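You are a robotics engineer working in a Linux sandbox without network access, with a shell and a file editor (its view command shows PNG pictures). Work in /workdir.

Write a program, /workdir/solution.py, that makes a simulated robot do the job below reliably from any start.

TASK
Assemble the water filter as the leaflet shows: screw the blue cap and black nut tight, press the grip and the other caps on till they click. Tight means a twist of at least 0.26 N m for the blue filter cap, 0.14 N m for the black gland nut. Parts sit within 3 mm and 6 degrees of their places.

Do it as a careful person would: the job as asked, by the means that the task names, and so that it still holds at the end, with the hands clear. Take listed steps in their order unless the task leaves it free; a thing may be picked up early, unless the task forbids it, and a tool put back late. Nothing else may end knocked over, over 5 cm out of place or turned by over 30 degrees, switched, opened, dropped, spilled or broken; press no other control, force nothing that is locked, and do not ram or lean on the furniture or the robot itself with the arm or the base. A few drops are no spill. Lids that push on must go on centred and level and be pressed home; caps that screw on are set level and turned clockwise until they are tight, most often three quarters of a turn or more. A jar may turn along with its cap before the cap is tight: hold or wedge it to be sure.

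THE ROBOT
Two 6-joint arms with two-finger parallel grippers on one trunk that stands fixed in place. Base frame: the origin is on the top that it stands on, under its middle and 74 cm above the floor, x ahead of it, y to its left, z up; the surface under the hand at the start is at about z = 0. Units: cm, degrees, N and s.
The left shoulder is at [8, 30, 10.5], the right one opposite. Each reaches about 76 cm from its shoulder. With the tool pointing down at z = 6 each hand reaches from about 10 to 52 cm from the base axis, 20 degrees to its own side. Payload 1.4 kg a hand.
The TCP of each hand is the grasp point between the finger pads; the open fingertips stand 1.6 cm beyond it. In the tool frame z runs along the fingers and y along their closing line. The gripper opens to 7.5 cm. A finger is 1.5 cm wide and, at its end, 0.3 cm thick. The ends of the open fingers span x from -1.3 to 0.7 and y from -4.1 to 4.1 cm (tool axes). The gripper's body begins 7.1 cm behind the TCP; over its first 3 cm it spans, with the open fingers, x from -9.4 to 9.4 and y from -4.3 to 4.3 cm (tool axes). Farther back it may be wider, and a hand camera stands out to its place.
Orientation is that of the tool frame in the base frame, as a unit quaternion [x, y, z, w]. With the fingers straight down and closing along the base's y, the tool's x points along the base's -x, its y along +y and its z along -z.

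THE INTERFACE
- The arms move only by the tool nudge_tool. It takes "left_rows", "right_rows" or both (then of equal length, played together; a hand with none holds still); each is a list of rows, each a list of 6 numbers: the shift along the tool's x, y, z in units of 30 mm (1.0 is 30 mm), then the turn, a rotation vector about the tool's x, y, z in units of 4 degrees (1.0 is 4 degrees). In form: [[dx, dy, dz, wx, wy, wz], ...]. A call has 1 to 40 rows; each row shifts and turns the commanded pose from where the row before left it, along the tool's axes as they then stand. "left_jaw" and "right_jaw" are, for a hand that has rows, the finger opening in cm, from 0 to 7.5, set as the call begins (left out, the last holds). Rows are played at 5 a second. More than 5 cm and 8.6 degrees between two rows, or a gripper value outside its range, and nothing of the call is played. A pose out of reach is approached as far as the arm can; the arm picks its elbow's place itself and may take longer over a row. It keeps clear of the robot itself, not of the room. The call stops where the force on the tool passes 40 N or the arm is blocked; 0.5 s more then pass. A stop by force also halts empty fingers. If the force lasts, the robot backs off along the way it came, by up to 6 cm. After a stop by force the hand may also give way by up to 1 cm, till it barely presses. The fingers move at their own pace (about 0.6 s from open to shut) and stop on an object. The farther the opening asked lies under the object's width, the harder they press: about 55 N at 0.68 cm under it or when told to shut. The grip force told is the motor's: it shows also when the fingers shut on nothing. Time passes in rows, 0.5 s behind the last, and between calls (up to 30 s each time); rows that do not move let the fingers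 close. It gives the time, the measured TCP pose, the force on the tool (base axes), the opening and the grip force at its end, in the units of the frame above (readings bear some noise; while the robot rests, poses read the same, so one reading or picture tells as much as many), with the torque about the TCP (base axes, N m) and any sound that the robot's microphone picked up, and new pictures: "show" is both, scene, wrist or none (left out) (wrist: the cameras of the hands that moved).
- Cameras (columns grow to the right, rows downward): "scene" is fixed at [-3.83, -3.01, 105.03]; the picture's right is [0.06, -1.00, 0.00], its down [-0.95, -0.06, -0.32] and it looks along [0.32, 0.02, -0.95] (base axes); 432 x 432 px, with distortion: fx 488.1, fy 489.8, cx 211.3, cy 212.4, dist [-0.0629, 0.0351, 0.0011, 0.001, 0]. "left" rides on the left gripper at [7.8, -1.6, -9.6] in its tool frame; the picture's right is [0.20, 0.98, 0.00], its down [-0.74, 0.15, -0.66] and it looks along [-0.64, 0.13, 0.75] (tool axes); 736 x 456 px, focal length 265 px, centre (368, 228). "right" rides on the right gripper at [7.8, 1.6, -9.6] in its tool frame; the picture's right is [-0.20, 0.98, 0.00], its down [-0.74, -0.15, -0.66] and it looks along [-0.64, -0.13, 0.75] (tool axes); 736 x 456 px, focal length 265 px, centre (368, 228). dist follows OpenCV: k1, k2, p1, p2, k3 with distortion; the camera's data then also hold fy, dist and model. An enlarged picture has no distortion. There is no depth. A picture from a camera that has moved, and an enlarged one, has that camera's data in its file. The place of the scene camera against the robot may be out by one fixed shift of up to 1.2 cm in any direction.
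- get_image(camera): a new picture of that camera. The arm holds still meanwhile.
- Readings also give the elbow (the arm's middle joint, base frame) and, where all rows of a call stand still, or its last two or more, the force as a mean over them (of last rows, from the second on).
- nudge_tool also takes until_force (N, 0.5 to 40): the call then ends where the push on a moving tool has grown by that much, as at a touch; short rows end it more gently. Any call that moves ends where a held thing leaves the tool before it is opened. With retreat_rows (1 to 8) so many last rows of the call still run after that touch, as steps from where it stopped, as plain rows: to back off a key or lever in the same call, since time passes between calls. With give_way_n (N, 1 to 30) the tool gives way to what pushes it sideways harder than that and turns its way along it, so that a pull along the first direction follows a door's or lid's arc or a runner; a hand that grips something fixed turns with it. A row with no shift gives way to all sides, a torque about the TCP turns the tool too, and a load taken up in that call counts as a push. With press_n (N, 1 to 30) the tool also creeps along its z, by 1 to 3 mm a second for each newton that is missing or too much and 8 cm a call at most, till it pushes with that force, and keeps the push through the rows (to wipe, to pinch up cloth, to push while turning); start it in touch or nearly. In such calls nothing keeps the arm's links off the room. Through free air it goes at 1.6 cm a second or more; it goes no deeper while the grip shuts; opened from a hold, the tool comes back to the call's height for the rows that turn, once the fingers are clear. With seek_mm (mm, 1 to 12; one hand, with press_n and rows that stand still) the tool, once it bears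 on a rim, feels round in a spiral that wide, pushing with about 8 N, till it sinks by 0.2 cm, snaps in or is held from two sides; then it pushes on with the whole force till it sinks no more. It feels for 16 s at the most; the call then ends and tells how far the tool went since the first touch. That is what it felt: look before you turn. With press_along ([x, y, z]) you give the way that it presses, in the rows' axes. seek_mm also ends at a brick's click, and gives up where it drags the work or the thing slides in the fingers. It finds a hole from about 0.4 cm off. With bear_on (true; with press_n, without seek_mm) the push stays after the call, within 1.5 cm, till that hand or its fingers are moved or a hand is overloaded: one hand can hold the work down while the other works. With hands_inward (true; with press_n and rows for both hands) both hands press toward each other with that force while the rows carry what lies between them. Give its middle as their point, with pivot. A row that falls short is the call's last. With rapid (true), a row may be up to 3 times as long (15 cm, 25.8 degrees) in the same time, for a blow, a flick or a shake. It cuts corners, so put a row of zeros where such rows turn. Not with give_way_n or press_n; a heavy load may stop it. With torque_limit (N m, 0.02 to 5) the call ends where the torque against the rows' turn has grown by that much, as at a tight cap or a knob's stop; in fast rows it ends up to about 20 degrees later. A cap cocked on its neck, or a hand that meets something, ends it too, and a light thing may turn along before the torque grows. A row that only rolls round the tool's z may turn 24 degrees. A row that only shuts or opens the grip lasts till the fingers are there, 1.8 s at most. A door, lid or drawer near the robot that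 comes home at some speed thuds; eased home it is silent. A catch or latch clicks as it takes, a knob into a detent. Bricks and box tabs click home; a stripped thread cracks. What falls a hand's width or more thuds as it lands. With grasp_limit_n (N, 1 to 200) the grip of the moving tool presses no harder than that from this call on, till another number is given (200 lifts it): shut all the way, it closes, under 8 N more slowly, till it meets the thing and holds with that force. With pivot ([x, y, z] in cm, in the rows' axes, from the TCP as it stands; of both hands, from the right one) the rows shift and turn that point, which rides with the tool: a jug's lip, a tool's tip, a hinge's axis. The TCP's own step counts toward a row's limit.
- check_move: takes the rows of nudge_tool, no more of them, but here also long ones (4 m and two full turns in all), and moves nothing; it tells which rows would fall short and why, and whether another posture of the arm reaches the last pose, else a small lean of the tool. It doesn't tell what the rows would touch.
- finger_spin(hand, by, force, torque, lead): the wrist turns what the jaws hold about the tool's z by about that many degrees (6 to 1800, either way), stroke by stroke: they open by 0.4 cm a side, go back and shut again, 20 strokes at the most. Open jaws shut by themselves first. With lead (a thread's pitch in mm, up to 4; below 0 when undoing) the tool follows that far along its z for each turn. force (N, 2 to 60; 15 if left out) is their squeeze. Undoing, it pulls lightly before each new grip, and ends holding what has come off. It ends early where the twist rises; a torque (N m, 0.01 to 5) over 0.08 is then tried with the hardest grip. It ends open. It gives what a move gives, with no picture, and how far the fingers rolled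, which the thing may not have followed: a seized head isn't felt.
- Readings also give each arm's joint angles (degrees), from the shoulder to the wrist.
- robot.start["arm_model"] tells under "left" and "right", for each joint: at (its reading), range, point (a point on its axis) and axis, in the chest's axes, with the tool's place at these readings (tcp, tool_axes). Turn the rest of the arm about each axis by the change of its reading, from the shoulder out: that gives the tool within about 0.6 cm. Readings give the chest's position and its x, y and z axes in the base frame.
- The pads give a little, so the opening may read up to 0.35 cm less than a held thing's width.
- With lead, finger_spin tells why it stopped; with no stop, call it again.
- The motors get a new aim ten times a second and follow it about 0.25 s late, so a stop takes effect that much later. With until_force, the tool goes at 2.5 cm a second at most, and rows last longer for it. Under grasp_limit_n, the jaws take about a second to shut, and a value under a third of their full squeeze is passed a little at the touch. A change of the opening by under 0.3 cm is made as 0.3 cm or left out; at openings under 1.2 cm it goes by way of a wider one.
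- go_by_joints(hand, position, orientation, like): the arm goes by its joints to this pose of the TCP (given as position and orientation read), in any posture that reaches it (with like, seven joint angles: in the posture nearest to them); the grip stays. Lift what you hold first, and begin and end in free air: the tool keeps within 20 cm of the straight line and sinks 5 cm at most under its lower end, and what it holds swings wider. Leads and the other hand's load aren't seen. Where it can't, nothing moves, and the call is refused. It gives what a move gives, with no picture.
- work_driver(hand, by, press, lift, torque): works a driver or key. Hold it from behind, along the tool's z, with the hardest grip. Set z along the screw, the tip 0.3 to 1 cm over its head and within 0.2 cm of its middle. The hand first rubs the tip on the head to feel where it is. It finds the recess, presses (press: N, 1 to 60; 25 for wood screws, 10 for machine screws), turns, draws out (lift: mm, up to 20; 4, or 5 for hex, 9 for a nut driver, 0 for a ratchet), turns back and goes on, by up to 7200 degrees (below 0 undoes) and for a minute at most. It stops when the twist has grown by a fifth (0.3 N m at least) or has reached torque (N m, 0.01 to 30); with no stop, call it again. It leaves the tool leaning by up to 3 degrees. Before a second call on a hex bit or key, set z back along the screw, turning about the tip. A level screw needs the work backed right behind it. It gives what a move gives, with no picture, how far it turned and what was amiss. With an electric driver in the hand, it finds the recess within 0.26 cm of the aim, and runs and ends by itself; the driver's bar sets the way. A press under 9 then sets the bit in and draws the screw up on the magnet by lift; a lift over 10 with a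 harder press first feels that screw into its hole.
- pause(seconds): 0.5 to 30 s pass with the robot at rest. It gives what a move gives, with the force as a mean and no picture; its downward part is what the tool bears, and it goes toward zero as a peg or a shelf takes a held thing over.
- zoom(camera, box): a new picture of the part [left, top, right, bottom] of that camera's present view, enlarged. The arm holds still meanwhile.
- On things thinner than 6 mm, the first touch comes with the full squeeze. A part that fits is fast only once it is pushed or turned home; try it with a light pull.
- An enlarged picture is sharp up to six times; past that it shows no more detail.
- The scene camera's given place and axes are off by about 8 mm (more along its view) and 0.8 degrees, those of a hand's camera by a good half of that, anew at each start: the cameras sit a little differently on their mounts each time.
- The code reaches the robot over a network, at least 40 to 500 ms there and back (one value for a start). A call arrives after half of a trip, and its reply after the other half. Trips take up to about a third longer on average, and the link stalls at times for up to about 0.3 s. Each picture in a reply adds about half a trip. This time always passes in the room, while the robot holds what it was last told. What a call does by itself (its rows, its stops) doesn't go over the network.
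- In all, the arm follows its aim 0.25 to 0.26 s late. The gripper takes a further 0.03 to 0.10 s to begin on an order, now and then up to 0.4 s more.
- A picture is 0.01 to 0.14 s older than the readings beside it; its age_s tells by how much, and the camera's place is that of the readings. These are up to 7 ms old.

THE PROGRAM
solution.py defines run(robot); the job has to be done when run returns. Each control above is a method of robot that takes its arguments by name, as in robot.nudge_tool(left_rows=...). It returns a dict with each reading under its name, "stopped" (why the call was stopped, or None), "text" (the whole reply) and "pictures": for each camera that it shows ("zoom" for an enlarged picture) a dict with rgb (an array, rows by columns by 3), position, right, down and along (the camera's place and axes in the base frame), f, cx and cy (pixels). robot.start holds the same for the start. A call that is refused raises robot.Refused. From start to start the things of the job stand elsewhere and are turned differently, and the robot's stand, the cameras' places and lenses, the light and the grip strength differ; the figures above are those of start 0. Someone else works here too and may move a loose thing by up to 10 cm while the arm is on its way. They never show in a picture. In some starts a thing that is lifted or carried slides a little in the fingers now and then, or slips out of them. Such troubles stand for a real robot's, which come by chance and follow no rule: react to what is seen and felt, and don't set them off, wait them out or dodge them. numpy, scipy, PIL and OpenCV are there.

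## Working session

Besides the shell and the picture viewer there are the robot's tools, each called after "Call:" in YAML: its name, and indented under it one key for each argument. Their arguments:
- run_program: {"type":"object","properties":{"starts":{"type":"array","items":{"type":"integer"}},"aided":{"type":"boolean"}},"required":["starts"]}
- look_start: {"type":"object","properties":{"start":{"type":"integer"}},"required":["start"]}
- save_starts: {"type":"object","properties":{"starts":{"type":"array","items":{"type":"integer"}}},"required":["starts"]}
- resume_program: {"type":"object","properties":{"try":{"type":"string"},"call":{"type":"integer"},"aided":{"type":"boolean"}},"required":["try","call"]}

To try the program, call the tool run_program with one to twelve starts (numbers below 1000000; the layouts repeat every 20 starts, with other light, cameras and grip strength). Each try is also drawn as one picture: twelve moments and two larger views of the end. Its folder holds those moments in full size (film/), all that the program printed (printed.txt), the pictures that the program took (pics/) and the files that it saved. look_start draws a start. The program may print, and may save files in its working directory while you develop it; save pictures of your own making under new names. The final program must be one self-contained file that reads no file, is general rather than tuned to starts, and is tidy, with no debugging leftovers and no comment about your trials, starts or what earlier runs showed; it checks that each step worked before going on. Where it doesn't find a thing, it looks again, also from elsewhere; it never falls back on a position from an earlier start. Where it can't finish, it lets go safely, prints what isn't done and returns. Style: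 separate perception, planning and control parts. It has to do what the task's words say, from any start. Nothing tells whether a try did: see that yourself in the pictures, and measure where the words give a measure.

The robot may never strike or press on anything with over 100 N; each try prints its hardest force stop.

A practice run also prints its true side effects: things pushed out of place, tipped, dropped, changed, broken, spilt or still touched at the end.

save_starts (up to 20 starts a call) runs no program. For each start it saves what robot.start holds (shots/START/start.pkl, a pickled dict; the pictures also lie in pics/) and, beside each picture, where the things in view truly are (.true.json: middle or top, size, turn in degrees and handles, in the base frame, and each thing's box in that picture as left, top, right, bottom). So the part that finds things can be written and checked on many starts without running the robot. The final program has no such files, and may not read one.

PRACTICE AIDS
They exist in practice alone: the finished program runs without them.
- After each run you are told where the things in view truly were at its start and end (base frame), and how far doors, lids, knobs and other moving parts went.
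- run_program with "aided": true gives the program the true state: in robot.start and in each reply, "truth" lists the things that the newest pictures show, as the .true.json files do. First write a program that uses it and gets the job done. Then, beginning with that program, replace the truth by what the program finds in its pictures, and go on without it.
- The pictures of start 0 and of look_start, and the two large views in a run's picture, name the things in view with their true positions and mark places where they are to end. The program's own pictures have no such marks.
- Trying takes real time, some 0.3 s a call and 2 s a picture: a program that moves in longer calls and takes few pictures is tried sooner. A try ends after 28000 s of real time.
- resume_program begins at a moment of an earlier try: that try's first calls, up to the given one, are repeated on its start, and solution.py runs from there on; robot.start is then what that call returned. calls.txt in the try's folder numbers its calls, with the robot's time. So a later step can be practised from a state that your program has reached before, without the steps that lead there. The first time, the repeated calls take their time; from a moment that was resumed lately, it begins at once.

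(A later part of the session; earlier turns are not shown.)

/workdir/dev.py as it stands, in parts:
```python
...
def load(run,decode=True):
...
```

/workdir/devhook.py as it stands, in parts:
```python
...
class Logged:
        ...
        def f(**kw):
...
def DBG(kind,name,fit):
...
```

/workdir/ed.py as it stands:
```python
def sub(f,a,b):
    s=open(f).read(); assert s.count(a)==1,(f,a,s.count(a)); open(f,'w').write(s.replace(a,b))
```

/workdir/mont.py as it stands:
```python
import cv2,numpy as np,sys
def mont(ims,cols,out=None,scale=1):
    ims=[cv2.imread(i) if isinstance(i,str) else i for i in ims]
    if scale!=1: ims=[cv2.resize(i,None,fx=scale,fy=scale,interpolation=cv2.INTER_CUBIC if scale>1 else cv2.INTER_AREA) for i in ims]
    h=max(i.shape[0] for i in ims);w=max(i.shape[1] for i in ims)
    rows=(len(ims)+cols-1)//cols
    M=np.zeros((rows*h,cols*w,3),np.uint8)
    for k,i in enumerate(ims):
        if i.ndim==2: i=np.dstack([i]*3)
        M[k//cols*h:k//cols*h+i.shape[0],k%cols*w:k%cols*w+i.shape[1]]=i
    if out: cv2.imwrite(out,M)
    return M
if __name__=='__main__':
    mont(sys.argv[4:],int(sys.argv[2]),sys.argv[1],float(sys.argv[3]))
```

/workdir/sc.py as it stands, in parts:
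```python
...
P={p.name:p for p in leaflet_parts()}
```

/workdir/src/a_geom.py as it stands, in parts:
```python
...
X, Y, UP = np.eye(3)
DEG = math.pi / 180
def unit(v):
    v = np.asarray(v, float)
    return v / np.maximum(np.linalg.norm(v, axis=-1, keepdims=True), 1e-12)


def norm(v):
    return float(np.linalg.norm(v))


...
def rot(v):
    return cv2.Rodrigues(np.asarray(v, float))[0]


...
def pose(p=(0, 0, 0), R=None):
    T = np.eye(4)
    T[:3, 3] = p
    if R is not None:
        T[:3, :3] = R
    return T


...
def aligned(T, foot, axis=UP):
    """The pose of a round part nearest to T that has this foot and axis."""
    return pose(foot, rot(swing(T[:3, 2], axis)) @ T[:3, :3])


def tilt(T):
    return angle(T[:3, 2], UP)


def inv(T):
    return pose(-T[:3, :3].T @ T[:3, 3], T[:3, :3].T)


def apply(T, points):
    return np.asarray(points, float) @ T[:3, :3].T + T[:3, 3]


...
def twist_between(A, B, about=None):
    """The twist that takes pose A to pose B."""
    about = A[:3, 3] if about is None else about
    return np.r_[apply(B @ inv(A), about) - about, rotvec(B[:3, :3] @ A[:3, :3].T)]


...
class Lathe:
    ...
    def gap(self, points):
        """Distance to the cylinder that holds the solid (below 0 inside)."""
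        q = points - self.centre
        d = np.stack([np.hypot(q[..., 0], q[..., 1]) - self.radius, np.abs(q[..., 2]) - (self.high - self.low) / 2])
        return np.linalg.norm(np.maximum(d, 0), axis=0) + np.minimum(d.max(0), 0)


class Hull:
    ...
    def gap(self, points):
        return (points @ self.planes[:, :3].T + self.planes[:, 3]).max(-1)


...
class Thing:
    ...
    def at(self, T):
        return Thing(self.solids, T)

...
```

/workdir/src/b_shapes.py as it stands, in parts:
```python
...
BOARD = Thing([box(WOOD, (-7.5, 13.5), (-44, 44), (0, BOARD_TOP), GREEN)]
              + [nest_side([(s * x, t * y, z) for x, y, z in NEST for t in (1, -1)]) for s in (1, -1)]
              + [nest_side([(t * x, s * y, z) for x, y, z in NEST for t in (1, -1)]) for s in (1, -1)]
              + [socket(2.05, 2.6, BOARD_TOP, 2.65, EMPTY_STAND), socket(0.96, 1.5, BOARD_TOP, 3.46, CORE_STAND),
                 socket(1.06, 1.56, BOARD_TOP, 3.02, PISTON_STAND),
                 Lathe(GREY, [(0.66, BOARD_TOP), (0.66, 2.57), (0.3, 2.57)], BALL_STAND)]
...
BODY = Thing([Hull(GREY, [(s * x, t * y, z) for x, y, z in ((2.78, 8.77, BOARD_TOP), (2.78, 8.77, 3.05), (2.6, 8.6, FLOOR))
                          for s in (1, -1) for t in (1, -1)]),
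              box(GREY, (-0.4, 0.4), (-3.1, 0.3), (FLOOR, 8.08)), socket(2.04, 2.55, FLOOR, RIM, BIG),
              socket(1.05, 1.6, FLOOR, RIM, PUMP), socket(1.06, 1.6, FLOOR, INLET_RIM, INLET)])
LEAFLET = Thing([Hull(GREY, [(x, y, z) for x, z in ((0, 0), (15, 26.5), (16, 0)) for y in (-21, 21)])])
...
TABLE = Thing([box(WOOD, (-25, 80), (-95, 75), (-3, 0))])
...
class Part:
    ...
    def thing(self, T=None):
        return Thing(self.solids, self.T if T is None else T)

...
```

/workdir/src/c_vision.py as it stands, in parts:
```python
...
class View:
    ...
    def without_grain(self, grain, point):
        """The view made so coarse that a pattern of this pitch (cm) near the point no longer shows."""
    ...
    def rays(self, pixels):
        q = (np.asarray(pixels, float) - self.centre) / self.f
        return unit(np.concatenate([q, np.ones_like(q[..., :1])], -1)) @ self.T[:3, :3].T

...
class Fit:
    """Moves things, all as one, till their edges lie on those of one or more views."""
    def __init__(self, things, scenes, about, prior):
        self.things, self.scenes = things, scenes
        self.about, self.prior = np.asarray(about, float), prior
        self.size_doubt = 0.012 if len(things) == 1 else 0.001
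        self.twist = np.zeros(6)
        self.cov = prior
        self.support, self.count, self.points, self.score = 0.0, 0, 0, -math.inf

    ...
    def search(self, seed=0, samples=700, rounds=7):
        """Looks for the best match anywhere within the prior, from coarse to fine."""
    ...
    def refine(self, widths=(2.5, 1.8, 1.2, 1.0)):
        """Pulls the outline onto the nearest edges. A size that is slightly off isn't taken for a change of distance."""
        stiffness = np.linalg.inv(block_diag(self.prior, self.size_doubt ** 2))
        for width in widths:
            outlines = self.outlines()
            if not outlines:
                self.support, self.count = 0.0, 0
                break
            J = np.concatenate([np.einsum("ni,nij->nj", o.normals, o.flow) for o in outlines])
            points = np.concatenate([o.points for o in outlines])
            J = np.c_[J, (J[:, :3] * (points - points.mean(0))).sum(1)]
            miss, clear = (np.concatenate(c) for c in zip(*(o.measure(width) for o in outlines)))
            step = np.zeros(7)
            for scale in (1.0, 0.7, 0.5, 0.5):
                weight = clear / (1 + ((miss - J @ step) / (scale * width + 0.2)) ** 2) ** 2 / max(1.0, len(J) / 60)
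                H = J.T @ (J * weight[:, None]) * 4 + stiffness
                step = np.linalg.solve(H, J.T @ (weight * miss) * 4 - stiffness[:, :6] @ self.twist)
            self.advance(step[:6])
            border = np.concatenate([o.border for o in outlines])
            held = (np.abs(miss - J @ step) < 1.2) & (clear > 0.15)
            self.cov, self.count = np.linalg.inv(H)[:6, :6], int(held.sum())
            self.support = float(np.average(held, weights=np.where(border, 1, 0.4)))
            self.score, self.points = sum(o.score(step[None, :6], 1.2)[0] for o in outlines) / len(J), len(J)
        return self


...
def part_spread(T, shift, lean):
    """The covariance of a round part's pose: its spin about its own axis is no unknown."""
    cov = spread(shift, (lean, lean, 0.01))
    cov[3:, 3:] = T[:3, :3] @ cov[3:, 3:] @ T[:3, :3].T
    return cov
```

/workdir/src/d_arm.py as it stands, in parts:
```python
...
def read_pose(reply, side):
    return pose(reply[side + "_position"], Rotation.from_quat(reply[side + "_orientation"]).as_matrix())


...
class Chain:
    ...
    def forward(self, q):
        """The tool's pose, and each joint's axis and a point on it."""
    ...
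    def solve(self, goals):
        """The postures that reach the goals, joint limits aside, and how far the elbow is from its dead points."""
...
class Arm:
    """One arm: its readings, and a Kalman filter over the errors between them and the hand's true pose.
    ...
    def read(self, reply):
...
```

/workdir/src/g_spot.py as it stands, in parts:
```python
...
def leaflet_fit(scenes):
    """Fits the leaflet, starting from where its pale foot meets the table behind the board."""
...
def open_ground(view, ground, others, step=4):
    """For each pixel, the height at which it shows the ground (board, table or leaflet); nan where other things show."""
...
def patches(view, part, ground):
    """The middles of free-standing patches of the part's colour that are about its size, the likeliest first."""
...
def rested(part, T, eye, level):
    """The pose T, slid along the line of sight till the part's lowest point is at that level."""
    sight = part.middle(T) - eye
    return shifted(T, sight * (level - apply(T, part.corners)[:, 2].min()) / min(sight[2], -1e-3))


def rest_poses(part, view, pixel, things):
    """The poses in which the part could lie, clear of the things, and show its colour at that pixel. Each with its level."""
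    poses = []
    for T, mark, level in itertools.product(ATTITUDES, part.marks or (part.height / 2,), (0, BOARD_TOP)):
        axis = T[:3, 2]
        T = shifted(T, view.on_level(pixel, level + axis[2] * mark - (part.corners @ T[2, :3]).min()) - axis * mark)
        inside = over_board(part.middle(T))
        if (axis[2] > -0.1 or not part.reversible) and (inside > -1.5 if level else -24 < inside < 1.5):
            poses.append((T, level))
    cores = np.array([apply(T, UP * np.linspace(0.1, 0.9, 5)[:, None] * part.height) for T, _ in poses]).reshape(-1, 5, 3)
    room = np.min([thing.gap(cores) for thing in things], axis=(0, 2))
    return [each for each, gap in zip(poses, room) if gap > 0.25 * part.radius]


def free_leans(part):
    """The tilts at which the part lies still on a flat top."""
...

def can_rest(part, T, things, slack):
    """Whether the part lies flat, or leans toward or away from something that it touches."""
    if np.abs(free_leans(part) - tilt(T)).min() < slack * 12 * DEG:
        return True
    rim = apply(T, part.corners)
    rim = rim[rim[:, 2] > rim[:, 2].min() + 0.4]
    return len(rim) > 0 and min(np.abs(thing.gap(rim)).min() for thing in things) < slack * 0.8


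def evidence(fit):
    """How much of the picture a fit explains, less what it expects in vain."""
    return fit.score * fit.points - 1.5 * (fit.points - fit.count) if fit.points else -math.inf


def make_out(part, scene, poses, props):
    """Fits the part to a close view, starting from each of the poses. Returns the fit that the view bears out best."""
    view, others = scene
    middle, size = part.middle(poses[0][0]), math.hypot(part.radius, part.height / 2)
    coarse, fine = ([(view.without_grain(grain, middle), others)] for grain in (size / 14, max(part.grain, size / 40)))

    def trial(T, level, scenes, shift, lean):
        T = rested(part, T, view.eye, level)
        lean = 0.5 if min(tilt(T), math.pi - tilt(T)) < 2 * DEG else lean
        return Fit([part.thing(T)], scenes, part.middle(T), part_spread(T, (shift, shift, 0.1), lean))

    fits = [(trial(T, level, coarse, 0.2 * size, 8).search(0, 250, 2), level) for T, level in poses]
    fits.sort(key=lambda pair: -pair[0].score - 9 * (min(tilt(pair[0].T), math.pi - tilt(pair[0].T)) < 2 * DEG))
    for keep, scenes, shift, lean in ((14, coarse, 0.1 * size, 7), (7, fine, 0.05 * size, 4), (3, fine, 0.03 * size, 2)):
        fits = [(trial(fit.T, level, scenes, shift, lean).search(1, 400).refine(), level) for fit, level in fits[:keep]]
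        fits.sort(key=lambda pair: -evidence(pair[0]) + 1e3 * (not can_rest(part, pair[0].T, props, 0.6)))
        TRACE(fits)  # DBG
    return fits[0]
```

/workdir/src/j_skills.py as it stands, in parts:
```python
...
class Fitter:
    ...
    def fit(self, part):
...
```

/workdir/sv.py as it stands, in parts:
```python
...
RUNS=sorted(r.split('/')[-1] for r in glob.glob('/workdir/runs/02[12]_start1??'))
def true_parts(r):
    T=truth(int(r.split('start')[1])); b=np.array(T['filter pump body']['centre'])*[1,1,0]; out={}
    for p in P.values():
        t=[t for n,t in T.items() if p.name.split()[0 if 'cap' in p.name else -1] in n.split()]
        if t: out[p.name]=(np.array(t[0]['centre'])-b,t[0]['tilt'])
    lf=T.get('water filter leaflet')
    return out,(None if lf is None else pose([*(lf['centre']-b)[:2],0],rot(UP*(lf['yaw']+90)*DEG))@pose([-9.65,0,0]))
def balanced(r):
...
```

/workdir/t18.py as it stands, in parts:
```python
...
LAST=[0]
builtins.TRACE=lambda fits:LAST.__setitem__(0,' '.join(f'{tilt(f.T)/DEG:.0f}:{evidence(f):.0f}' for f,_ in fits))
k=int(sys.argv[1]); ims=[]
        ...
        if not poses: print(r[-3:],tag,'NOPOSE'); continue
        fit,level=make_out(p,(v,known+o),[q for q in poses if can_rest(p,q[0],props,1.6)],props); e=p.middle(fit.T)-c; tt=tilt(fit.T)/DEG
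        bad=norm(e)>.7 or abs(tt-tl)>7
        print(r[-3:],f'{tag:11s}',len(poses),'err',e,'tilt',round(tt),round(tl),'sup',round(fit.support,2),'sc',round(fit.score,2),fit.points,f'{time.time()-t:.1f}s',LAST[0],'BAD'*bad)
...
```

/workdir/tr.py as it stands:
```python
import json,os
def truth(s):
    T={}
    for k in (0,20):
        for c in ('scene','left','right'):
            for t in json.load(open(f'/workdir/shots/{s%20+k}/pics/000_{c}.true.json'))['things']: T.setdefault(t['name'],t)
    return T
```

```bash
cd /workdir; export OMP_NUM_THREADS=1 OPENBLAS_NUM_THREADS=1; (timeout 280 python t18.py 0 > /tmp/a.txt 2>&1 &) ; timeout 280 python t18.py 1 > /tmp/b.txt 2>&1; sleep 5; cat /tmp/a.txt /tmp/b.txt | grep -c err; cat /tmp/a.txt /tmp/b.txt | grep -E "BAD|NOP"; cat sc.py dev.py ed.py
```

```text
52
102 black nut   48 err [-0.25  0.6   1.2 ] tilt 67 0 sup 0.37 sc 0.48 196 1.0s 67:-104 82:-111 62:-117 BAD
104 strainer    74 err [0.73 0.33 0.19] tilt 28 0 sup 0.79 sc 1.45 51 0.9s 28:57 28:54 27:53 BAD
104 orange cap  48 err [-0.06 -0.02 -0.  ] tilt 90 0 sup 0.64 sc 1.15 99 0.9s 90:57 90:56 89:41 BAD
104 strainer    74 err [ 0.46 -0.65  0.22] tilt 28 0 sup 0.8 sc 1.48 67 1.2s 28:73 28:71 1:19 BAD
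104 yellow cap  48 err [-0.16 -0.93 -0.05] tilt 1 0 sup 0.91 sc 1.02 256 1.7s 1:220 1:218 1:215 BAD
104 red grip    48 err [-0.22 -0.95 -0.01] tilt 2 0 sup 0.94 sc 1.23 164 1.2s 2:174 2:172 2:171 BAD
104 orange cap  48 err [-0.08  0.03  0.01] tilt 89 0 sup 0.47 sc 0.87 165 1.0s 89:11 90:8 88:-17 BAD
104 cartridge   90 err [ 0.06 -1.11 -0.02] tilt 1 0 sup 0.77 sc 1.1 248 1.9s 1:176 1:174 1:174 BAD
107 blue cap    48 err [-0.27 -0.23 -0.17] tilt 90 0 sup 0.3 sc 0.39 254 1.2s 90:-172 90:-193 85:-197 BAD
107 black nut   48 err [-0.16  0.15  0.33] tilt 11 0 sup 0.59 sc 0.97 179 1.1s 11:59 19:148 20:96 BAD
107 strainer    111 err [0.18 0.64 0.19] tilt 17 0 sup 0.91 sc 1.64 71 1.2s 17:100 17:100 17:99 BAD
107 red grip    48 err [-0.13  0.26  0.2 ] tilt 7 0 sup 0.58 sc 1.18 148 0.8s 7:62 26:117 26:116 BAD
107 blue cap    48 err [-0.15 -0.16 -0.13] tilt 89 0 sup 0.3 sc 0.5 254 1.0s 89:-145 89:-147 96:-170 BAD
111 red grip    48 err [-1.18  0.07  0.93] tilt 45 0 sup 0.78 sc 1.64 126 1.4s 45:165 9:133 9:132 BAD
116 strainer NOPATCH
116 red grip    86 err [-0.04  0.06 -0.12] tilt 28 37 sup 0.72 sc 1.07 152 1.3s 28:91 27:60 22:19 BAD
116 strainer    74 err [0.07 0.48 0.2 ] tilt 18 0 sup 0.97 sc 1.55 69 0.9s 18:99 17:98 17:98 BAD
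116 cartridge NOPATCH
from dev import *
import glob,src.a_geom as G
def mk(t):
    out=[]
    for n,d in t[0]:
        o=getattr(G,n).__new__(getattr(G,n)); o.__dict__.update(d); out.append(o)
    return Thing(out,t[1])
def scenes(runs,name=None,kinds=None):
    for run in sorted(glob.glob('/workdir/runs/'+runs)):
        try: f=open(run+'/scenes.stream','rb')
        except OSError: continue
        while True:
            try: n,kind,nm,T,S=pickle.load(f)
            except Exception: break
            if (name is None or nm==name) and (kinds is None or kind in kinds):
                yield run.split('/')[-1],n,kind,nm,T,[(View(dict(rgb=cv2.imdecode(j,1),f=fl,cx=c[0]+.5,cy=c[1]+.5),VT),[mk(t) for t in o]) for j,fl,c,VT,o in S]
def crop(view,thing,others,size=380,overlay=True):
    pts=np.vstack([apply(thing.T,s.balls(0.)[:,:3]) for s in thing.solids]); p=view.project(pts); c=(p.min(0)+p.max(0))/2; r=(p.max(0)-p.min(0)).max()*.62
    k=size/(2*r); M=np.array([[k,0,size/2-k*c[0]],[0,k,size/2-k*c[1]]])
    im=cv2.warpAffine((255*(view.rgb[:,:,::-1]/255.)**.7).astype(np.uint8),M,(size,size),flags=cv2.INTER_CUBIC)
    o=Outline(view,[thing],others,np.zeros(3),6.0)
    if len(o) and overlay:
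        for q,m,cl in zip(o.pixels@M[:,:2].T+M[:,2],*o.measure(1.0)): cv2.circle(im,(int(q[0]*16),int(q[1]*16)),14,(0,255,0) if abs(m)<1.2 and cl>.15 else (255,0,255),-1,cv2.LINE_AA,4)
    return im
P={p.name:p for p in leaflet_parts()}
import pickle,cv2,numpy as np,time
from mont import mont
from src.a_geom import *
from src.c_vision import *
np.set_printoptions(precision=2,suppress=True,linewidth=200)
def camT(p):
    R=np.c_[p['right'],p['down'],p['along']];return pose(p['position'],Rotation.from_matrix(R).as_matrix())
def toolT(r,s): return pose(r[s+'_position'],Rotation.from_quat(r[s+'_orientation']).as_matrix())
def draw(view,things,others=[],k=1,gamma=1,im=None,col=None,crop=False):
    if im is None:
        im=view.rgb[:,:,::-1]
        im=cv2.resize((255*(im/255.)**gamma).astype(np.uint8),None,fx=k,fy=k,interpolation=cv2.INTER_CUBIC)
    o=Outline(view,things,others,np.zeros(3),4.0)
    if len(o):
        miss,clear=o.measure(1.0)
        for p,m,c in zip(o.pixels,miss,clear):
            q=((p+.5)*k-.5)*16
            cv2.circle(im,(int(q[0]),int(q[1])),14,col or ((0,255,0) if abs(m)<1.2 and c>.15 else (255,0,255)),-1,cv2.LINE_AA,4)
        if crop:
            lo=np.maximum(o.pixels.min(0)-12,0)*k;hi=(o.pixels.max(0)+12)*k
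            im=im[int(lo[1]):int(hi[1]),int(lo[0]):int(hi[0])]
    return im
PAL=np.array([(0,0,0),(60,140,60),(90,160,200),(128,128,128),(30,30,30),(255,60,0),(0,0,255),(0,128,255),(0,255,255),(200,230,230)],np.uint8)
from src.e_motion import *
def load(run,decode=True):
    out=[];f=open(f'/workdir/runs/{run}/log.stream','rb')
    while True:
        try: n,kw,r=pickle.load(f)
        except Exception: return out
        if isinstance(r,dict) and decode:
            for p in r['pictures'].values(): p['rgb']=cv2.imdecode(p['rgb'],1)
        out.append((n,kw,r))
def sub(f,a,b):
    s=open(f).read(); assert s.count(a)==1,(f,a,s.count(a)); open(f,'w').write(s.replace(a,b))
```

```bash
cd /workdir; export OMP_NUM_THREADS=1 OPENBLAS_NUM_THREADS=1; python - <<'E'
s=open('src/g_spot.py').read()
i=s.index('def make_out')
s=s[:i]+'''def levelled(part, T):
    """The pose T, turned about the part's middle till it stands straight, on its foot or on its head."""
    axis = UP * np.sign(T[2, 2])
    return aligned(T, part.middle(T) - axis * part.height / 2, axis)


def make_out(part, scene, poses, props):
    """Fits the part to a close view, starting from each of the poses. Returns the fit that the view bears out best."""
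    view, others = scene
    middle, size = part.middle(poses[0][0]), math.hypot(part.radius, part.height / 2)
    coarse, fine = ([(view.without_grain(grain, middle), others)] for grain in (size / 14, max(part.grain, size / 40)))

    def trial(T, level, straight, scenes, shift, lean):
        T = rested(part, levelled(part, T) if straight else T, view.eye, level)
        return Fit([part.thing(T)], scenes, part.middle(T), part_spread(T, (shift, shift, 0.1), 0.4 if straight else lean))

    def worth(fit, straight):
        return evidence(fit) + (0.2 * fit.points if straight else -1e3 * (not can_rest(part, fit.T, props, 0.6)))

    best = []
    for straight in (True, False):
        fits = [(trial(T, level, straight, coarse, 0.25 * size, 8).search(0, 250, 5 if straight else 2), level)
                for T, level in poses if straight == (abs(T[2, 2]) > 0.998)]
        fits.sort(key=lambda pair: -pair[0].score)
        for keep, scenes, shift, lean in ((12, coarse, 0.1 * size, 7), (6, fine, 0.05 * size, 4), (2, fine, 0.03 * size, 2)):
            fits = [(trial(fit.T, level, straight, scenes, shift, lean).search(1, 400).refine(), level) for fit, level in fits[:keep]]
            fits.sort(key=lambda pair: -worth(pair[0], straight))
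        best += [(worth(fit, straight), fit, level) for fit, level in fits]
    TRACE(best)  # DBG
    return max(best, key=lambda each: each[0])[1:]
'''
open('src/g_spot.py','w').write(s)
from ed import sub
sub('t18.py',"f'{tilt(f.T)/DEG:.0f}:{evidence(f):.0f}' for f,_ in fits","f'{tilt(f.T)/DEG:.0f}:{w:.0f}' for w,f,_ in fits")
sub('t18.py',"bad=norm(e)>.7 or","bad=norm(e)>1.2 or")
E
(timeout 280 python t18.py 0 > /tmp/a.txt 2>&1 &) ; timeout 280 python t18.py 1 > /tmp/b.txt 2>&1; sleep 12; cat /tmp/a.txt /tmp/b.txt | grep -c err; cat /tmp/a.txt /tmp/b.txt | grep -E "BAD|NOP|Err"
```

```text
52
102 black nut   48 err [0.52 0.84 1.07] tilt 87 0 sup 0.22 sc 0.16 186 0.9s 87:-189 82:-1111 BAD
104 strainer    74 err [0.74 0.35 0.19] tilt 27 0 sup 0.76 sc 1.36 51 1.3s 0:43 0:42 27:53 27:47 BAD
104 orange cap  48 err [-0.07 -0.02  0.  ] tilt 90 0 sup 0.64 sc 1.15 99 0.7s 90:57 89:45 BAD
104 strainer    74 err [ 0.46 -0.65  0.23] tilt 28 0 sup 0.8 sc 1.46 67 1.0s 0:32 0:31 28:72 28:72 BAD
104 orange cap  48 err [-0.01 -0.02 -0.01] tilt 90 0 sup 0.44 sc 0.9 166 0.7s 90:7 89:3 BAD
107 blue cap    48 err [-0.22 -0.12 -0.18] tilt 90 0 sup 0.32 sc 0.39 254 1.0s 90:-166 85:-195 BAD
107 orange cap  98 err [-0.19  0.12 -0.02] tilt 90 0 sup 0.66 sc 1.47 79 1.2s 0:57 180:7 90:76 1:66 BAD
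107 red grip    48 err [-0.16  0.22  0.33] tilt 12 0 sup 0.85 sc 1.7 125 0.7s 12:184 13:-820 BAD
107 strainer    111 err [0.08 0.72 0.19] tilt 17 0 sup 0.91 sc 1.66 71 1.4s 0:68 0:68 17:101 17:98 BAD
107 blue cap    48 err [-0.18 -0.14 -0.14] tilt 89 0 sup 0.27 sc 0.52 254 1.2s 89:-152 89:-153 BAD
111 red grip    48 err [-0.74 -0.19  0.76] tilt 30 0 sup 0.83 sc 1.61 115 1.0s 30:155 1:143 BAD
111 red grip    48 err [-0.23  0.02  0.16] tilt 9 0 sup 0.8 sc 1.27 148 1.1s 9:137 9:137 BAD
116 strainer NOPATCH
116 red grip    86 err [-0.05  0.07 -0.12] tilt 28 37 sup 0.74 sc 1.06 151 1.6s 0:6 28:94 28:94 BAD
116 strainer    74 err [0.2  0.39 0.2 ] tilt 17 0 sup 0.97 sc 1.66 65 1.4s 0:63 0:61 17:101 17:96 BAD
116 yellow cap  97 err [-1.    0.24  1.43] tilt 1 0 sup 0.7 sc 0.79 168 2.1s 1:84 65:5 104:-7 BAD
116 cartridge NOPATCH
```

```bash
cd /workdir; export OMP_NUM_THREADS=1 OPENBLAS_NUM_THREADS=1; python - <<'E'
from ed import sub
sub('src/g_spot.py',"if gap > 0.25 * part.radius]","if gap > 0.05 * part.height]")
E
(timeout 280 python t18.py 0 > /tmp/a.txt 2>&1 &) ; timeout 280 python t18.py 1 > /tmp/b.txt 2>&1; sleep 15; cat /tmp/a.txt /tmp/b.txt | grep -c err; cat /tmp/a.txt /tmp/b.txt | grep -E "BAD|NOP|Err"; tail -3 /tmp/a.txt
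```

```text
117
106 strainer    110 err [-0.17  1.23  0.23] tilt 31 0 sup 0.83 sc 1.39 71 1.8s 0:64 0:32 31:77 34:64 BAD
110 orange cap  50 err [ 0.14 -0.1  -0.06] tilt 0 180 sup 0.84 sc 1.3 131 0.8s 0:157 180:155 89:77 89:75 BAD
115 strainer NOPATCH
115 strainer    127 err [-2.15  1.68 -1.17] tilt 34 0 sup 0.76 sc 1.4 69 1.5s 0:62 0:45 34:68 34:67 BAD
115 yellow cap  50 err [-1.27 -0.13 -0.05] tilt 0 0 sup 0.92 sc 1.09 253 1.9s 0:283 0:220 0:220 BAD
117 cartridge NOPATCH
117 yellow cap NOPATCH
104 strainer    74 err [0.74 0.35 0.19] tilt 27 0 sup 0.76 sc 1.36 51 1.4s 0:43 0:42 27:53 27:47 BAD
104 strainer    74 err [ 0.46 -0.65  0.23] tilt 28 0 sup 0.8 sc 1.46 67 1.6s 0:32 0:31 28:72 28:72 BAD
107 strainer    114 err [0.08 0.72 0.19] tilt 17 0 sup 0.91 sc 1.66 71 2.0s 0:68 0:68 17:101 17:98 BAD
116 strainer NOPATCH
116 strainer    74 err [0.2  0.39 0.2 ] tilt 17 0 sup 0.97 sc 1.66 65 1.0s 0:63 0:61 17:101 17:96 BAD
116 cartridge NOPATCH
117 blue cap    49 err [-0.12 -0.04  0.04] tilt 25 24 sup 0.86 sc 1.06 262 1.5s 0:-52 180:-149 25:200 25:199 
117 orange cap  100 err [-0.03 -0.04 -0.06] tilt 0 0 sup 1.0 sc 1.13 148 1.5s 0:197 0:43 0:168 0:168 
117 yellow cap NOPATCH
```

View /workdir/v/a.png

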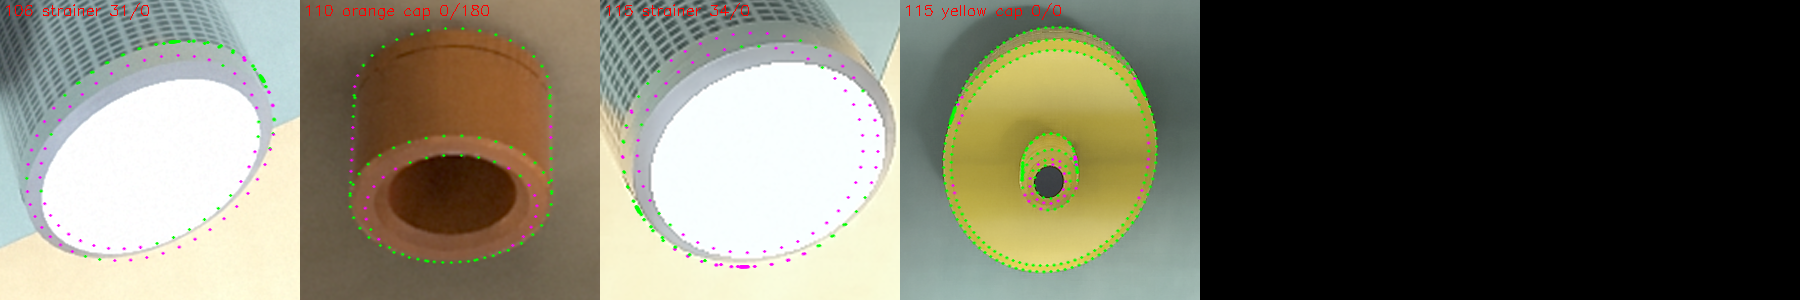

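View /workdir/v/b.png

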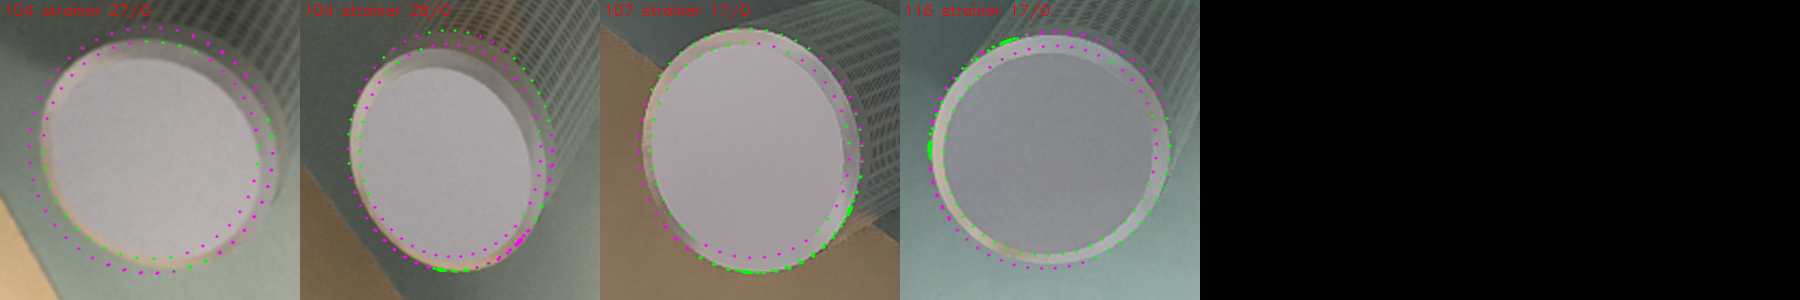

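```bash
cd /workdir; export OMP_NUM_THREADS=1 OPENBLAS_NUM_THREADS=1; cp -r src bak/src_0215; python - <<'E'
s=open('src/g_spot.py').read()
i=s.index('def can_rest'); j=s.index('def evidence')
s=s[:i]+'''def can_rest(part, T, things, slack):
    """Whether the part lies flat, or would run into one of the things if it fell a little farther."""
    if np.abs(free_leans(part) - tilt(T)).min() < slack * 12 * DEG:
        return True
    rim = apply(T, part.corners)
    foot = rim[rim[:, 2].argmin()]
    rim = rim[rim[:, 2] > foot[2] + 0.4]
    fallen = (rim - foot) @ rot(unit(np.cross(UP, part.middle(T) - foot)) * slack * 25 * DEG).T + foot
    return any(thing.gap(fallen).min() < min(thing.gap(rim).min() - 0.2, 0) for thing in things)


'''+s[j:]
open('src/g_spot.py','w').write(s)
from ed import sub
sub('src/g_spot.py',"return fit.score * fit.points - 1.5 * (fit.points - fit.count) if","return fit.score * fit.points + fit.clarity - 1.5 * (fit.points - fit.count) if")
sub('src/c_vision.py',"self.support, self.count, self.points, self.score = 0.0, 0, 0, -math.inf","self.support, self.count, self.points, self.clarity, self.score = 0.0, 0, 0, 0.0, -math.inf")
sub('src/c_vision.py',"self.cov, self.count = np.linalg.inv(H)[:6, :6], int(held.sum())","self.cov, self.count, self.clarity = np.linalg.inv(H)[:6, :6], int(held.sum()), float(clear[held].sum())")
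sub('t18.py',"f'{tilt(f.T)/DEG:.0f}:{w:.0f}'","f'{tilt(f.T)/DEG:.0f}:{w:.0f}({f.points},{f.count},{f.score:.2f},{f.clarity:.0f})'")
sub('t18.py',"[q for q in poses if can_rest(p,q[0],props,1.6)]","poses")
E
(timeout 400 python t18.py 0 > /tmp/a.txt 2>&1 &) ; timeout 400 python t18.py 1 > /tmp/b.txt 2>&1; sleep 20; cat /tmp/a.txt /tmp/b.txt | grep -c err; cat /tmp/a.txt /tmp/b.txt | grep -E "BAD|Err|110 orange"
```

```text
117
106 strainer    110 err [-0.11  2.2  -1.26] tilt 33 0 sup 0.82 sc 1.45 68 1.3s 0:107(74,61,0.92,44) 0:56(48,30,1.02,24) 33:121(68,51,1.45,48) 30:102(55,43,1.41,42) BAD
110 orange cap  50 err [ 0.02 -0.01 -0.06] tilt 180 180 sup 0.78 sc 1.14 158 1.2s 180:248(158,120,1.14,93) 0:240(131,105,1.30,83) 0:215(131,106,1.29,84) 0:215(131,106,1.29,84) 
110 orange cap  50 err [ 0.06 -0.02 -0.06] tilt 180 180 sup 0.88 sc 1.13 201 1.5s 180:363(201,162,1.13,154) 0:299(162,122,1.25,125) 1:271(162,123,1.25,127) 1:265(162,121,1.25,124) 
115 strainer    127 err [-2.17  1.69 -1.2 ] tilt 34 0 sup 0.84 sc 1.31 67 2.1s 0:111(76,65,0.84,49) 0:80(48,40,0.99,35) 34:119(67,53,1.31,53) 34:118(69,50,1.40,49) BAD
115 yellow cap  50 err [-1.27 -0.13 -0.05] tilt 0 0 sup 0.92 sc 1.09 253 2.1s 0:486(253,225,1.09,203) 180:-96(349,94,0.38,83) 0:420(253,216,1.09,199) 0:419(253,216,1.09,199) BAD
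116 strainer    74 err [0.07 0.47 0.2 ] tilt 17 0 sup 0.96 sc 1.62 65 1.2s 0:106(67,55,1.00,43) 0:104(67,54,1.00,43) 17:155(65,59,1.62,58) 17:-831(65,60,1.66,68) BAD
```

```bash
cd /workdir; export OMP_NUM_THREADS=1 OPENBLAS_NUM_THREADS=1; python - <<'E'
from ed import sub
sub('src/g_spot.py',"""    return any(thing.gap(fallen).min() < min(thing.gap(rim).min() - 0.2, 0) for thing in things)
""","""    return any(thing.gap(fallen).min() + 0.2 < min(thing.gap(rim).min(), 0.2) for thing in things)
""")
sub('src/g_spot.py',"""    def worth(fit, straight):
        return evidence(fit) + (0.2 * fit.points if straight else -1e3 * (not can_rest(part, fit.T, props, 0.6)))
""","""    def worth(fit, straight):
        if straight:
            return evidence(fit) + (1.0 if part.grain else 0.2) * fit.points
        return evidence(fit) - 1e3 * (not can_rest(part, fit.T, props, 0.6))
""")
E
(timeout 400 python t18.py 0 > /tmp/a.txt 2>&1 &) ; timeout 400 python t18.py 1 > /tmp/b.txt 2>&1; sleep 20; cat /tmp/a.txt /tmp/b.txt | grep -c err; cat /tmp/a.txt /tmp/b.txt | grep -E "BAD|Err"; cat /tmp/a.txt /tmp/b.txt | awk '/tilt/{for(i=1;i<=NF;i++) if($i=="tilt" && $(i+2)>5) print}' | cut -c1-90
cat > t19.py <<'E'
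from dev import *
import glob
rows=[]
for r in ('022_start21','022_start25','022_start65'):
    L=load(r,False); st=L[0][2]; arms={s:Arm(st,s) for s in('left','right')}; aim={s:read_pose(st,s) for s in arms}
    for k,(n,kw,rep) in enumerate(L):
        if n!='nudge_tool' or not isinstance(rep,dict): continue
        for s,a in arms.items():
            if s+'_rows' not in kw: continue
            T=read_pose(rep,s); q=a.chain.solve(T[None])[0][0]; _,ax,pt=a.chain.forward(q[None])
            f=np.array(rep[s+'_force']);t=np.array(rep[s+'_torque'])
            tau=np.cross(ax[0],T[:3,3]-pt[0])@f/100+ax[0]@t
            R=np.array(kw[s+'_rows'])
            if norm(f)>9 and not rep['stopped']: print(r,k,s,f,'tau',tau,'rows',R.sum(0)*[3,3,3,4,4,4],'q',q/DEG)
E
python t19.py | head -30
```

```text
117
115 yellow cap  50 err [-1.27 -0.13 -0.05] tilt 0 0 sup 0.92 sc 1.09 253 1.4s 0:486(253,225,1.09,203) 180:-96(349,94,0.38,83) 0:420(253,216,1.09,199) 0:419(253,216,1.09,199) BAD
100 red grip    100 err [0.03 0.   0.03] tilt 36 36 sup 0.79 sc 1.21 161 2.0s 0:23(154,56,
100 red grip    99 err [ 0.   -0.02  0.05] tilt 36 36 sup 0.92 sc 1.34 180 2.1s 0:30(125,4
103 cartridge   21 err [-0.09  0.04  0.34] tilt 44 51 sup 0.8 sc 1.26 202 1.4s 180:-73(196
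103 cartridge   19 err [ 0.   -0.08  0.09] tilt 51 51 sup 0.94 sc 1.24 193 1.2s 51:388(193
103 blue cap    49 err [-0.05  0.02  0.06] tilt 22 21 sup 0.91 sc 1.08 264 2.3s 0:-78(239,
103 blue cap    45 err [0.08 0.08 0.06] tilt 21 21 sup 0.91 sc 0.97 266 2.1s 0:-1(252,85,0
103 yellow cap  100 err [ 0.08 -0.1   0.02] tilt 28 28 sup 0.87 sc 1.15 265 3.1s 0:-31(276
103 yellow cap  100 err [0.04 0.15 0.02] tilt 28 28 sup 0.96 sc 1.21 240 3.1s 0:-133(232,4
106 black nut   100 err [-0.06 -0.02  0.03] tilt 30 30 sup 0.76 sc 0.99 185 2.2s 0:-52(182
106 orange cap  100 err [-0.02  0.01 -0.  ] tilt 90 90 sup 0.77 sc 1.33 136 1.3s 0:103(132
106 orange cap  100 err [ 0.06 -0.02  0.02] tilt 88 90 sup 0.89 sc 1.23 112 1.7s 180:8(148
106 black nut   50 err [-0.06 -0.02  0.03] tilt 30 30 sup 0.76 sc 1.04 198 1.6s 1:38(175,6
110 orange cap  50 err [ 0.02 -0.01 -0.06] tilt 180 180 sup 0.78 sc 1.14 158 1.8s 180:248(
110 orange cap  50 err [ 0.06 -0.02 -0.06] tilt 180 180 sup 0.88 sc 1.13 201 1.2s 180:363(
110 blue cap    50 err [-0.13  0.05  0.06] tilt 18 18 sup 0.8 sc 1.0 231 1.4s 0:-56(229,76
110 blue cap    50 err [-0.12  0.01  0.05] tilt 18 18 sup 0.84 sc 0.99 196 1.4s 0:-86(210,
115 blue cap    50 err [-0.04  0.07  0.06] tilt 141 140 sup 0.8 sc 0.84 327 1.5s 0:-98(255
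117 cartridge   17 err [-0.18 -0.17  0.04] tilt 43 43 sup 0.83 sc 1.28 193 0.9s 43:368(193
117 blue cap    49 err [-0.12 -0.04  0.04] tilt 25 24 sup 0.86 sc 1.06 262 2.0s 0:27(237,9
102 red grip    50 err [-0.02  0.05 -0.02] tilt 27 28 sup 0.98 sc 1.42 144 1.4s 0:83(147,6
102 red grip    100 err [-0.16  0.28  0.01] tilt 29 28 sup 0.84 sc 1.23 163 2.0s 0:100(128
107 yellow cap  50 err [-0.13  0.24  0.05] tilt 128 128 sup 0.88 sc 0.96 332 2.0s 180:141(
111 yellow cap  50 err [-0.29 -0.04  0.08] tilt 128 128 sup 0.92 sc 0.95 338 2.4s 0:-23(25
111 yellow cap  50 err [-0.03 -0.08  0.08] tilt 128 128 sup 0.96 sc 0.96 336 2.5s 0:-18(25
116 black nut   98 err [0.03 0.01 0.03] tilt 30 30 sup 0.82 sc 1.05 196 2.4s 0:-43(169,46,
116 red grip    100 err [-0.09  0.06  0.07] tilt 37 37 sup 0.87 sc 1.24 165 1.6s 0:62(156,
116 red grip    100 err [-0.14  0.06  0.06] tilt 37 37 sup 0.89 sc 1.14 160 1.9s 0:48(117,
116 black nut   98 err [0.03 0.02 0.03] tilt 30 30 sup 0.78 sc 1.05 198 1.5s 0:-38(176,51,
022_start21 139 left [ 3.5 -3.4  7.6] tau [-0.47 -2.71 -2.8  -1.11  0.11  0.14] rows [-0.01 -0.01 -0.    0.22 -0.01  2.49] q [ 51.81  30.37  63.95  75.08  86.06 -41.89]
022_start21 177 left [-0.6 -1.2 10.7] tau [ 0.48 -3.89 -3.22 -0.62 -0.19  0.08] rows [ 0.11  0.01  0.22 -0.    0.   -0.  ] q [47.71 16.28 74.3  61.93 89.71  7.93]
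022_start21 178 left [ 0.5 -0.9 12.4] tau [ 0.06 -4.55 -3.91 -0.92 -0.04  0.05] rows [ 0.11  0.01  0.22  0.    0.   -0.  ] q [47.79 15.85 75.09 61.2  89.8   7.95]
022_start21 179 left [-0.7  0.9 15.6] tau [-0.11 -5.91 -4.51 -0.61  0.02  0.07] rows [ 0.11  0.01  0.22 -0.    0.   -0.  ] q [47.76 15.58 75.67 60.62 89.82  8.02]
022_start21 180 left [-1.4  1.2 17.1] tau [ 0.09 -6.41 -4.76 -0.44 -0.05  0.02] rows [ 0.11  0.01  0.22 -0.    0.   -0.  ] q [47.74 15.28 76.29 60.15 89.76  8.02]
022_start25 195 left [ 0.8 -0.8  9. ] tau [-0.12 -4.32 -3.24 -1.11  0.05 -0.06] rows [ 0.15 -0.01  0.2  -0.   -0.   -0.  ] q [58.29 33.91 55.25 50.72 88.64 -3.79]
022_start25 196 left [ 0.8  0.3 11.7] tau [-0.46 -5.74 -4.06 -1.21  0.16 -0.05] rows [ 0.15 -0.01  0.2  -0.   -0.   -0.  ] q [58.31 33.74 55.77 50.23 88.69 -3.85]
022_start25 197 left [-2.9  5.5  8.8] tau [-0.21 -4.76 -2.11  0.41  0.07 -0.03] rows [ 0.15 -0.01  0.2  -0.   -0.   -0.  ] q [58.27 33.38 56.71 49.44 88.55 -3.73]
022_start25 198 left [-2.   3.2 14.9] tau [-0.03 -7.66 -4.68 -0.8   0.02  0.02] rows [ 0.15 -0.01  0.2  -0.   -0.   -0.  ] q [58.26 33.01 57.52 48.72 88.53 -3.79]
022_start65 65 right [1.9 0.3 9.4] tau [-0.02 -2.26 -2.6  -0.27 -0.01 -0.01] rows [ -0.06   0.04   0.19  25.72  -1.19 147.77] q [12.58  3.7  96.58 76.63 97.12 73.59]
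022_start65 149 right [ 0.8  0.2 13. ] tau [-0.03 -3.28 -3.8  -0.59  0.02  0.03] rows [ 0.08 -0.01  0.24  0.   -0.    0.  ] q [ 16.72  -5.22 100.45  64.74  94.    17.99]
```

```bash
cd /workdir; export OMP_NUM_THREADS=1 OPENBLAS_NUM_THREADS=1; cat > t19.py <<'E'
from dev import *
for r,ks in (('022_start21',range(172,182)),('022_start25',range(189,200)),('022_start65',range(143,151))):
    L=load(r,False); st=L[0][2]; arms={s:Arm(st,s) for s in('left','right')}; aim={s:read_pose(st,s) for s in arms}
    for k,(n,kw,rep) in enumerate(L):
        if n!='nudge_tool' or not isinstance(rep,dict): continue
        for s,a in arms.items():
            if s+'_rows' not in kw: continue
            for R in kw[s+'_rows']: aim[s]=aim[s]@pose(np.array(R[:3])*3,rot(np.array(R[3:])*4*DEG))
            T=read_pose(rep,s); q=a.chain.solve(T[None])[0][0]; _,ax,pt=a.chain.forward(q[None])
            if rep['stopped']: aim[s]=T
            f=np.array(rep[s+'_force']);t=np.array(rep[s+'_torque'])
            tau=np.cross(ax[0],T[:3,3]-pt[0])@f/100+ax[0]@t
            if k in ks: print(r[-2:],k,f,'tau',tau,'dq',(q-a.chain.solve(aim[s][None])[0][0])/DEG,'dx',T[:3,3]-aim[s][:3,3],rep.get('heard'))
E
python t19.py
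```

```text
21 174 [ 2.5 -3.   5.1] tau [ 0.01 -1.55 -2.15 -1.14 -0.03  0.07] dq [ 0.05 -0.31  0.36 -0.2   0.32  0.86] dx [-0.05  0.04  0.04] None
21 175 [ 1.7 -3.7  5.6] tau [ 0.44 -1.74 -2.29 -1.15 -0.17  0.11] dq [ 0.14  0.25 -0.69  0.45  0.33  0.94] dx [-0.01 -0.1   0.16] None
21 176 [ 2.5 -2.   7.8] tau [-0.23 -2.6  -2.82 -1.09  0.02  0.03] dq [ 0.09 -0.02 -0.76  0.46  0.2   0.88] dx [-0.02 -0.09  0.38] None
21 177 [-0.6 -1.2 10.7] tau [ 0.48 -3.89 -3.22 -0.62 -0.19  0.08] dq [ 0.08 -0.05 -1.01  0.65  0.25  0.86] dx [-0.   -0.07  0.52] None
21 178 [ 0.5 -0.9 12.4] tau [ 0.06 -4.55 -3.91 -0.92 -0.04  0.05] dq [ 0.16 -0.37 -0.96  0.53  0.33  0.88] dx [-0.03 -0.09  0.72] None
21 179 [-0.7  0.9 15.6] tau [-0.11 -5.91 -4.51 -0.61  0.02  0.07] dq [ 0.12 -0.52 -1.1   0.57  0.35  0.95] dx [-0.   -0.08  0.9 ] None
21 180 [-1.4  1.2 17.1] tau [ 0.09 -6.41 -4.76 -0.44 -0.05  0.02] dq [ 0.1  -0.72 -1.19  0.71  0.29  0.94] dx [-0.03 -0.05  1.07] snap
21 181 [-2.3  2.8 -1.6] tau [-0.09  0.39  1.2   1.01  0.11 -0.03] dq [ 0.21 -0.24  0.02  0.48  0.62  0.94] dx [-0.18  0.14  0.09] None
25 190 [ 2.8 -5.5  3.8] tau [ 0.28 -1.41 -2.14 -1.67 -0.06 -0.04] dq [-0.1   0.57 -1.14  0.57  0.23  0.06] dx [ 0.21 -0.04  0.09] None
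25 191 [ 4.  -5.   5.4] tau [-0.35 -2.18 -2.72 -1.87  0.13 -0.15] dq [-0.03  0.87 -1.95  1.29  0.44  0.07] dx [ 0.19 -0.03  0.18] None
25 192 [ 2.4 -5.2  6.4] tau [ 0.32 -2.7  -2.96 -1.8  -0.06  0.03] dq [-0.06  0.69 -2.1   1.38  0.42  0.04] dx [0.21 0.   0.42] None
25 193 [ 1.  -4.3  7.4] tau [ 0.72 -3.34 -3.15 -1.62 -0.19  0.04] dq [-0.05  0.21 -1.47  0.84  0.49  0.07] dx [0.21 0.02 0.57] None
25 194 [-0.2 -1.3  6.9] tau [ 0.42 -3.33 -2.52 -0.91 -0.08  0.01] dq [-0.02  0.16 -1.76  1.01  0.45  0.06] dx [ 0.18 -0.02  0.77] None
25 195 [ 0.8 -0.8  9. ] tau [-0.12 -4.32 -3.24 -1.11  0.05 -0.06] dq [-0.06  0.11 -2.1   1.2   0.28  0.08] dx [ 0.18 -0.04  0.99] None
25 196 [ 0.8  0.3 11.7] tau [-0.46 -5.74 -4.06 -1.21  0.16 -0.05] dq [-0.05  0.1  -2.4   1.39  0.32  0.02] dx [ 0.19 -0.05  1.15] None
25 197 [-2.9  5.5  8.8] tau [-0.21 -4.76 -2.11  0.41  0.07 -0.03] dq [-0.09 -0.12 -2.27  1.26  0.18  0.13] dx [ 0.18 -0.06  1.29] None
25 198 [-2.   3.2 14.9] tau [-0.03 -7.66 -4.68 -0.8   0.02  0.02] dq [-0.1  -0.36 -2.24  1.19  0.15  0.06] dx [ 0.19 -0.05  1.5 ] None
25 199 [ 1.8 -3.5  1.9] tau [ 0.16 -0.63 -1.23 -1.01 -0.02 -0.03] dq [ 0.09  0.7  -2.18  1.81  0.44  0.07] dx [0.03 0.02 0.39] None
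65 145 [2.1 1.1 2.3] tau [ 0.09 -0.42 -1.08 -0.61 -0.07  0.08] dq [ 0.    0.43 -0.48  0.48 -0.45 -1.01] dx [-0.03  0.05  0.01] None
65 146 [3.4 0.7 1.6] tau [-0.08 -0.11 -1.06 -0.8   0.06  0.01] dq [ 0.    0.25 -0.28  0.34 -0.42 -1.03] dx [-0.06  0.03  0.  ] None
65 147 [1.7 0.2 4. ] tau [-0.11 -0.93 -1.46 -0.53  0.03  0.04] dq [-0.13  0.26 -0.47  0.48 -0.55 -1.02] dx [-0.04  0.01  0.08] None
65 148 [0.8 0.2 8.2] tau [-0.   -2.09 -2.5  -0.49  0.01  0.  ] dq [-0.08 -0.1  -0.52  0.4  -0.53 -1.11] dx [-0.03  0.02  0.28] None
65 149 [ 0.8  0.2 13. ] tau [-0.03 -3.28 -3.8  -0.59  0.02  0.03] dq [-0.09 -0.08 -0.82  0.58 -0.5  -1.13] dx [0.01 0.02 0.41] snap
65 150 [-3.4 -0.5 -3.3] tau [ 0.15  0.68  1.66  0.96 -0.04 -0.05] dq [-0.02  0.4  -0.39  0.4  -0.47 -1.03] dx [-0.03  0.04 -0.02] None
```

```bash
cd /workdir; export OMP_NUM_THREADS=1 OPENBLAS_NUM_THREADS=1; cat > t20.py <<'E'
from sv import *
import sys,builtins
builtins.TRACE=lambda f:0
LOOSE=['cartridge','blue cap','orange cap','strainer','yellow cap','black nut','red grip']
stands=[p.thing() for p in P.values() if p.stand]
k=int(sys.argv[1])
for r in RUNS[k::2]:
    TP,lf0=true_parts(r); A=balanced(r); S=[s for s in A if s[0]=='survey']
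    f=leaflet_fit([(s[2],s[3]+[BOARD,BODY]) for s in S[:2]]); lf=f.T
    print(r[-3:],'leaflet2',twist_between(lf,lf0)[[0,1,5]]*[1,1,57],round(f.support,2))
    ground=[BOARD,TABLE.at(S[0][1]),LEAFLET.at(lf)]; known=ground+[BODY]+stands; props=[BOARD,LEAFLET.at(lf),BODY]+stands
    for tag,base,v,o,side,balls in A:
        if tag=='survey' or tag not in TP: continue
        c,tl=TP[tag]; w=v.without_grain(.25,c); G=open_ground(w,ground,[BODY]+stands+o)
        for n in LOOSE:
            p=P[n]
            if n==tag: continue
            px=[q for q in patches(w,p,G) if n not in TP or norm(np.cross(TP[n][0]-w.eye,w.rays(q)))>math.hypot(p.radius,p.height/2)]
            for q in px[:1]:
                poses=rest_poses(p,w,q,known)
                if not poses: continue
                fit,level=make_out(p,(v,known+o),poses,props)
                print(r[-3:],'FALSE',n,'in',tag,'tilt',round(tilt(fit.T)/DEG),'sup',round(fit.support,2),'sc',round(fit.score,2),fit.points,'ev/pt',round(evidence(fit)/max(fit.points,1),2))
E
(timeout 500 python t20.py 0 > /tmp/c.txt 2>&1 &) ; timeout 500 python t20.py 1 > /tmp/d.txt 2>&1; sleep 15; cat /tmp/c.txt /tmp/d.txt | grep -E "leaflet2|Err"; cat /tmp/c.txt /tmp/d.txt | grep -c FALSE;  cat /tmp/c.txt /tmp/d.txt | grep FALSE | awk '{print $NF, $0}' | sort -rn | head -14; echo TRUE; cat /tmp/a.txt /tmp/b.txt | awk '/tilt/{for(i=1;i<=NF;i++) if($i=="sup") print $(i+1),$(i+3),$(i+4),$1,$2}' | sort -n | head -14
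```

```text
    print(r[-3:],'leaflet2',twist_between(lf,lf0)[[0,1,5]]*[1,1,57],round(f.support,2))
ValueError: matmul: Input operand 0 does not have enough dimensions (has 0, gufunc core with signature (n?,k),(k,m?)->(n?,m?) requires 1)
0
TRUE
0.56 0.92 67 103 strainer
0.63 0.81 72 104 strainer
0.68 0.93 70 111 strainer
0.69 0.98 68 110 strainer
0.7 1.02 196 117 black
0.71 0.86 70 104 strainer
0.73 1.02 67 117 strainer
0.75 1.0 198 110 black
0.75 1.06 248 104 cartridge
0.76 0.99 185 106 black
0.76 1.0 196 117 black
0.76 1.03 176 111 black
0.76 1.04 198 106 black
0.77 1.03 196 103 black
```

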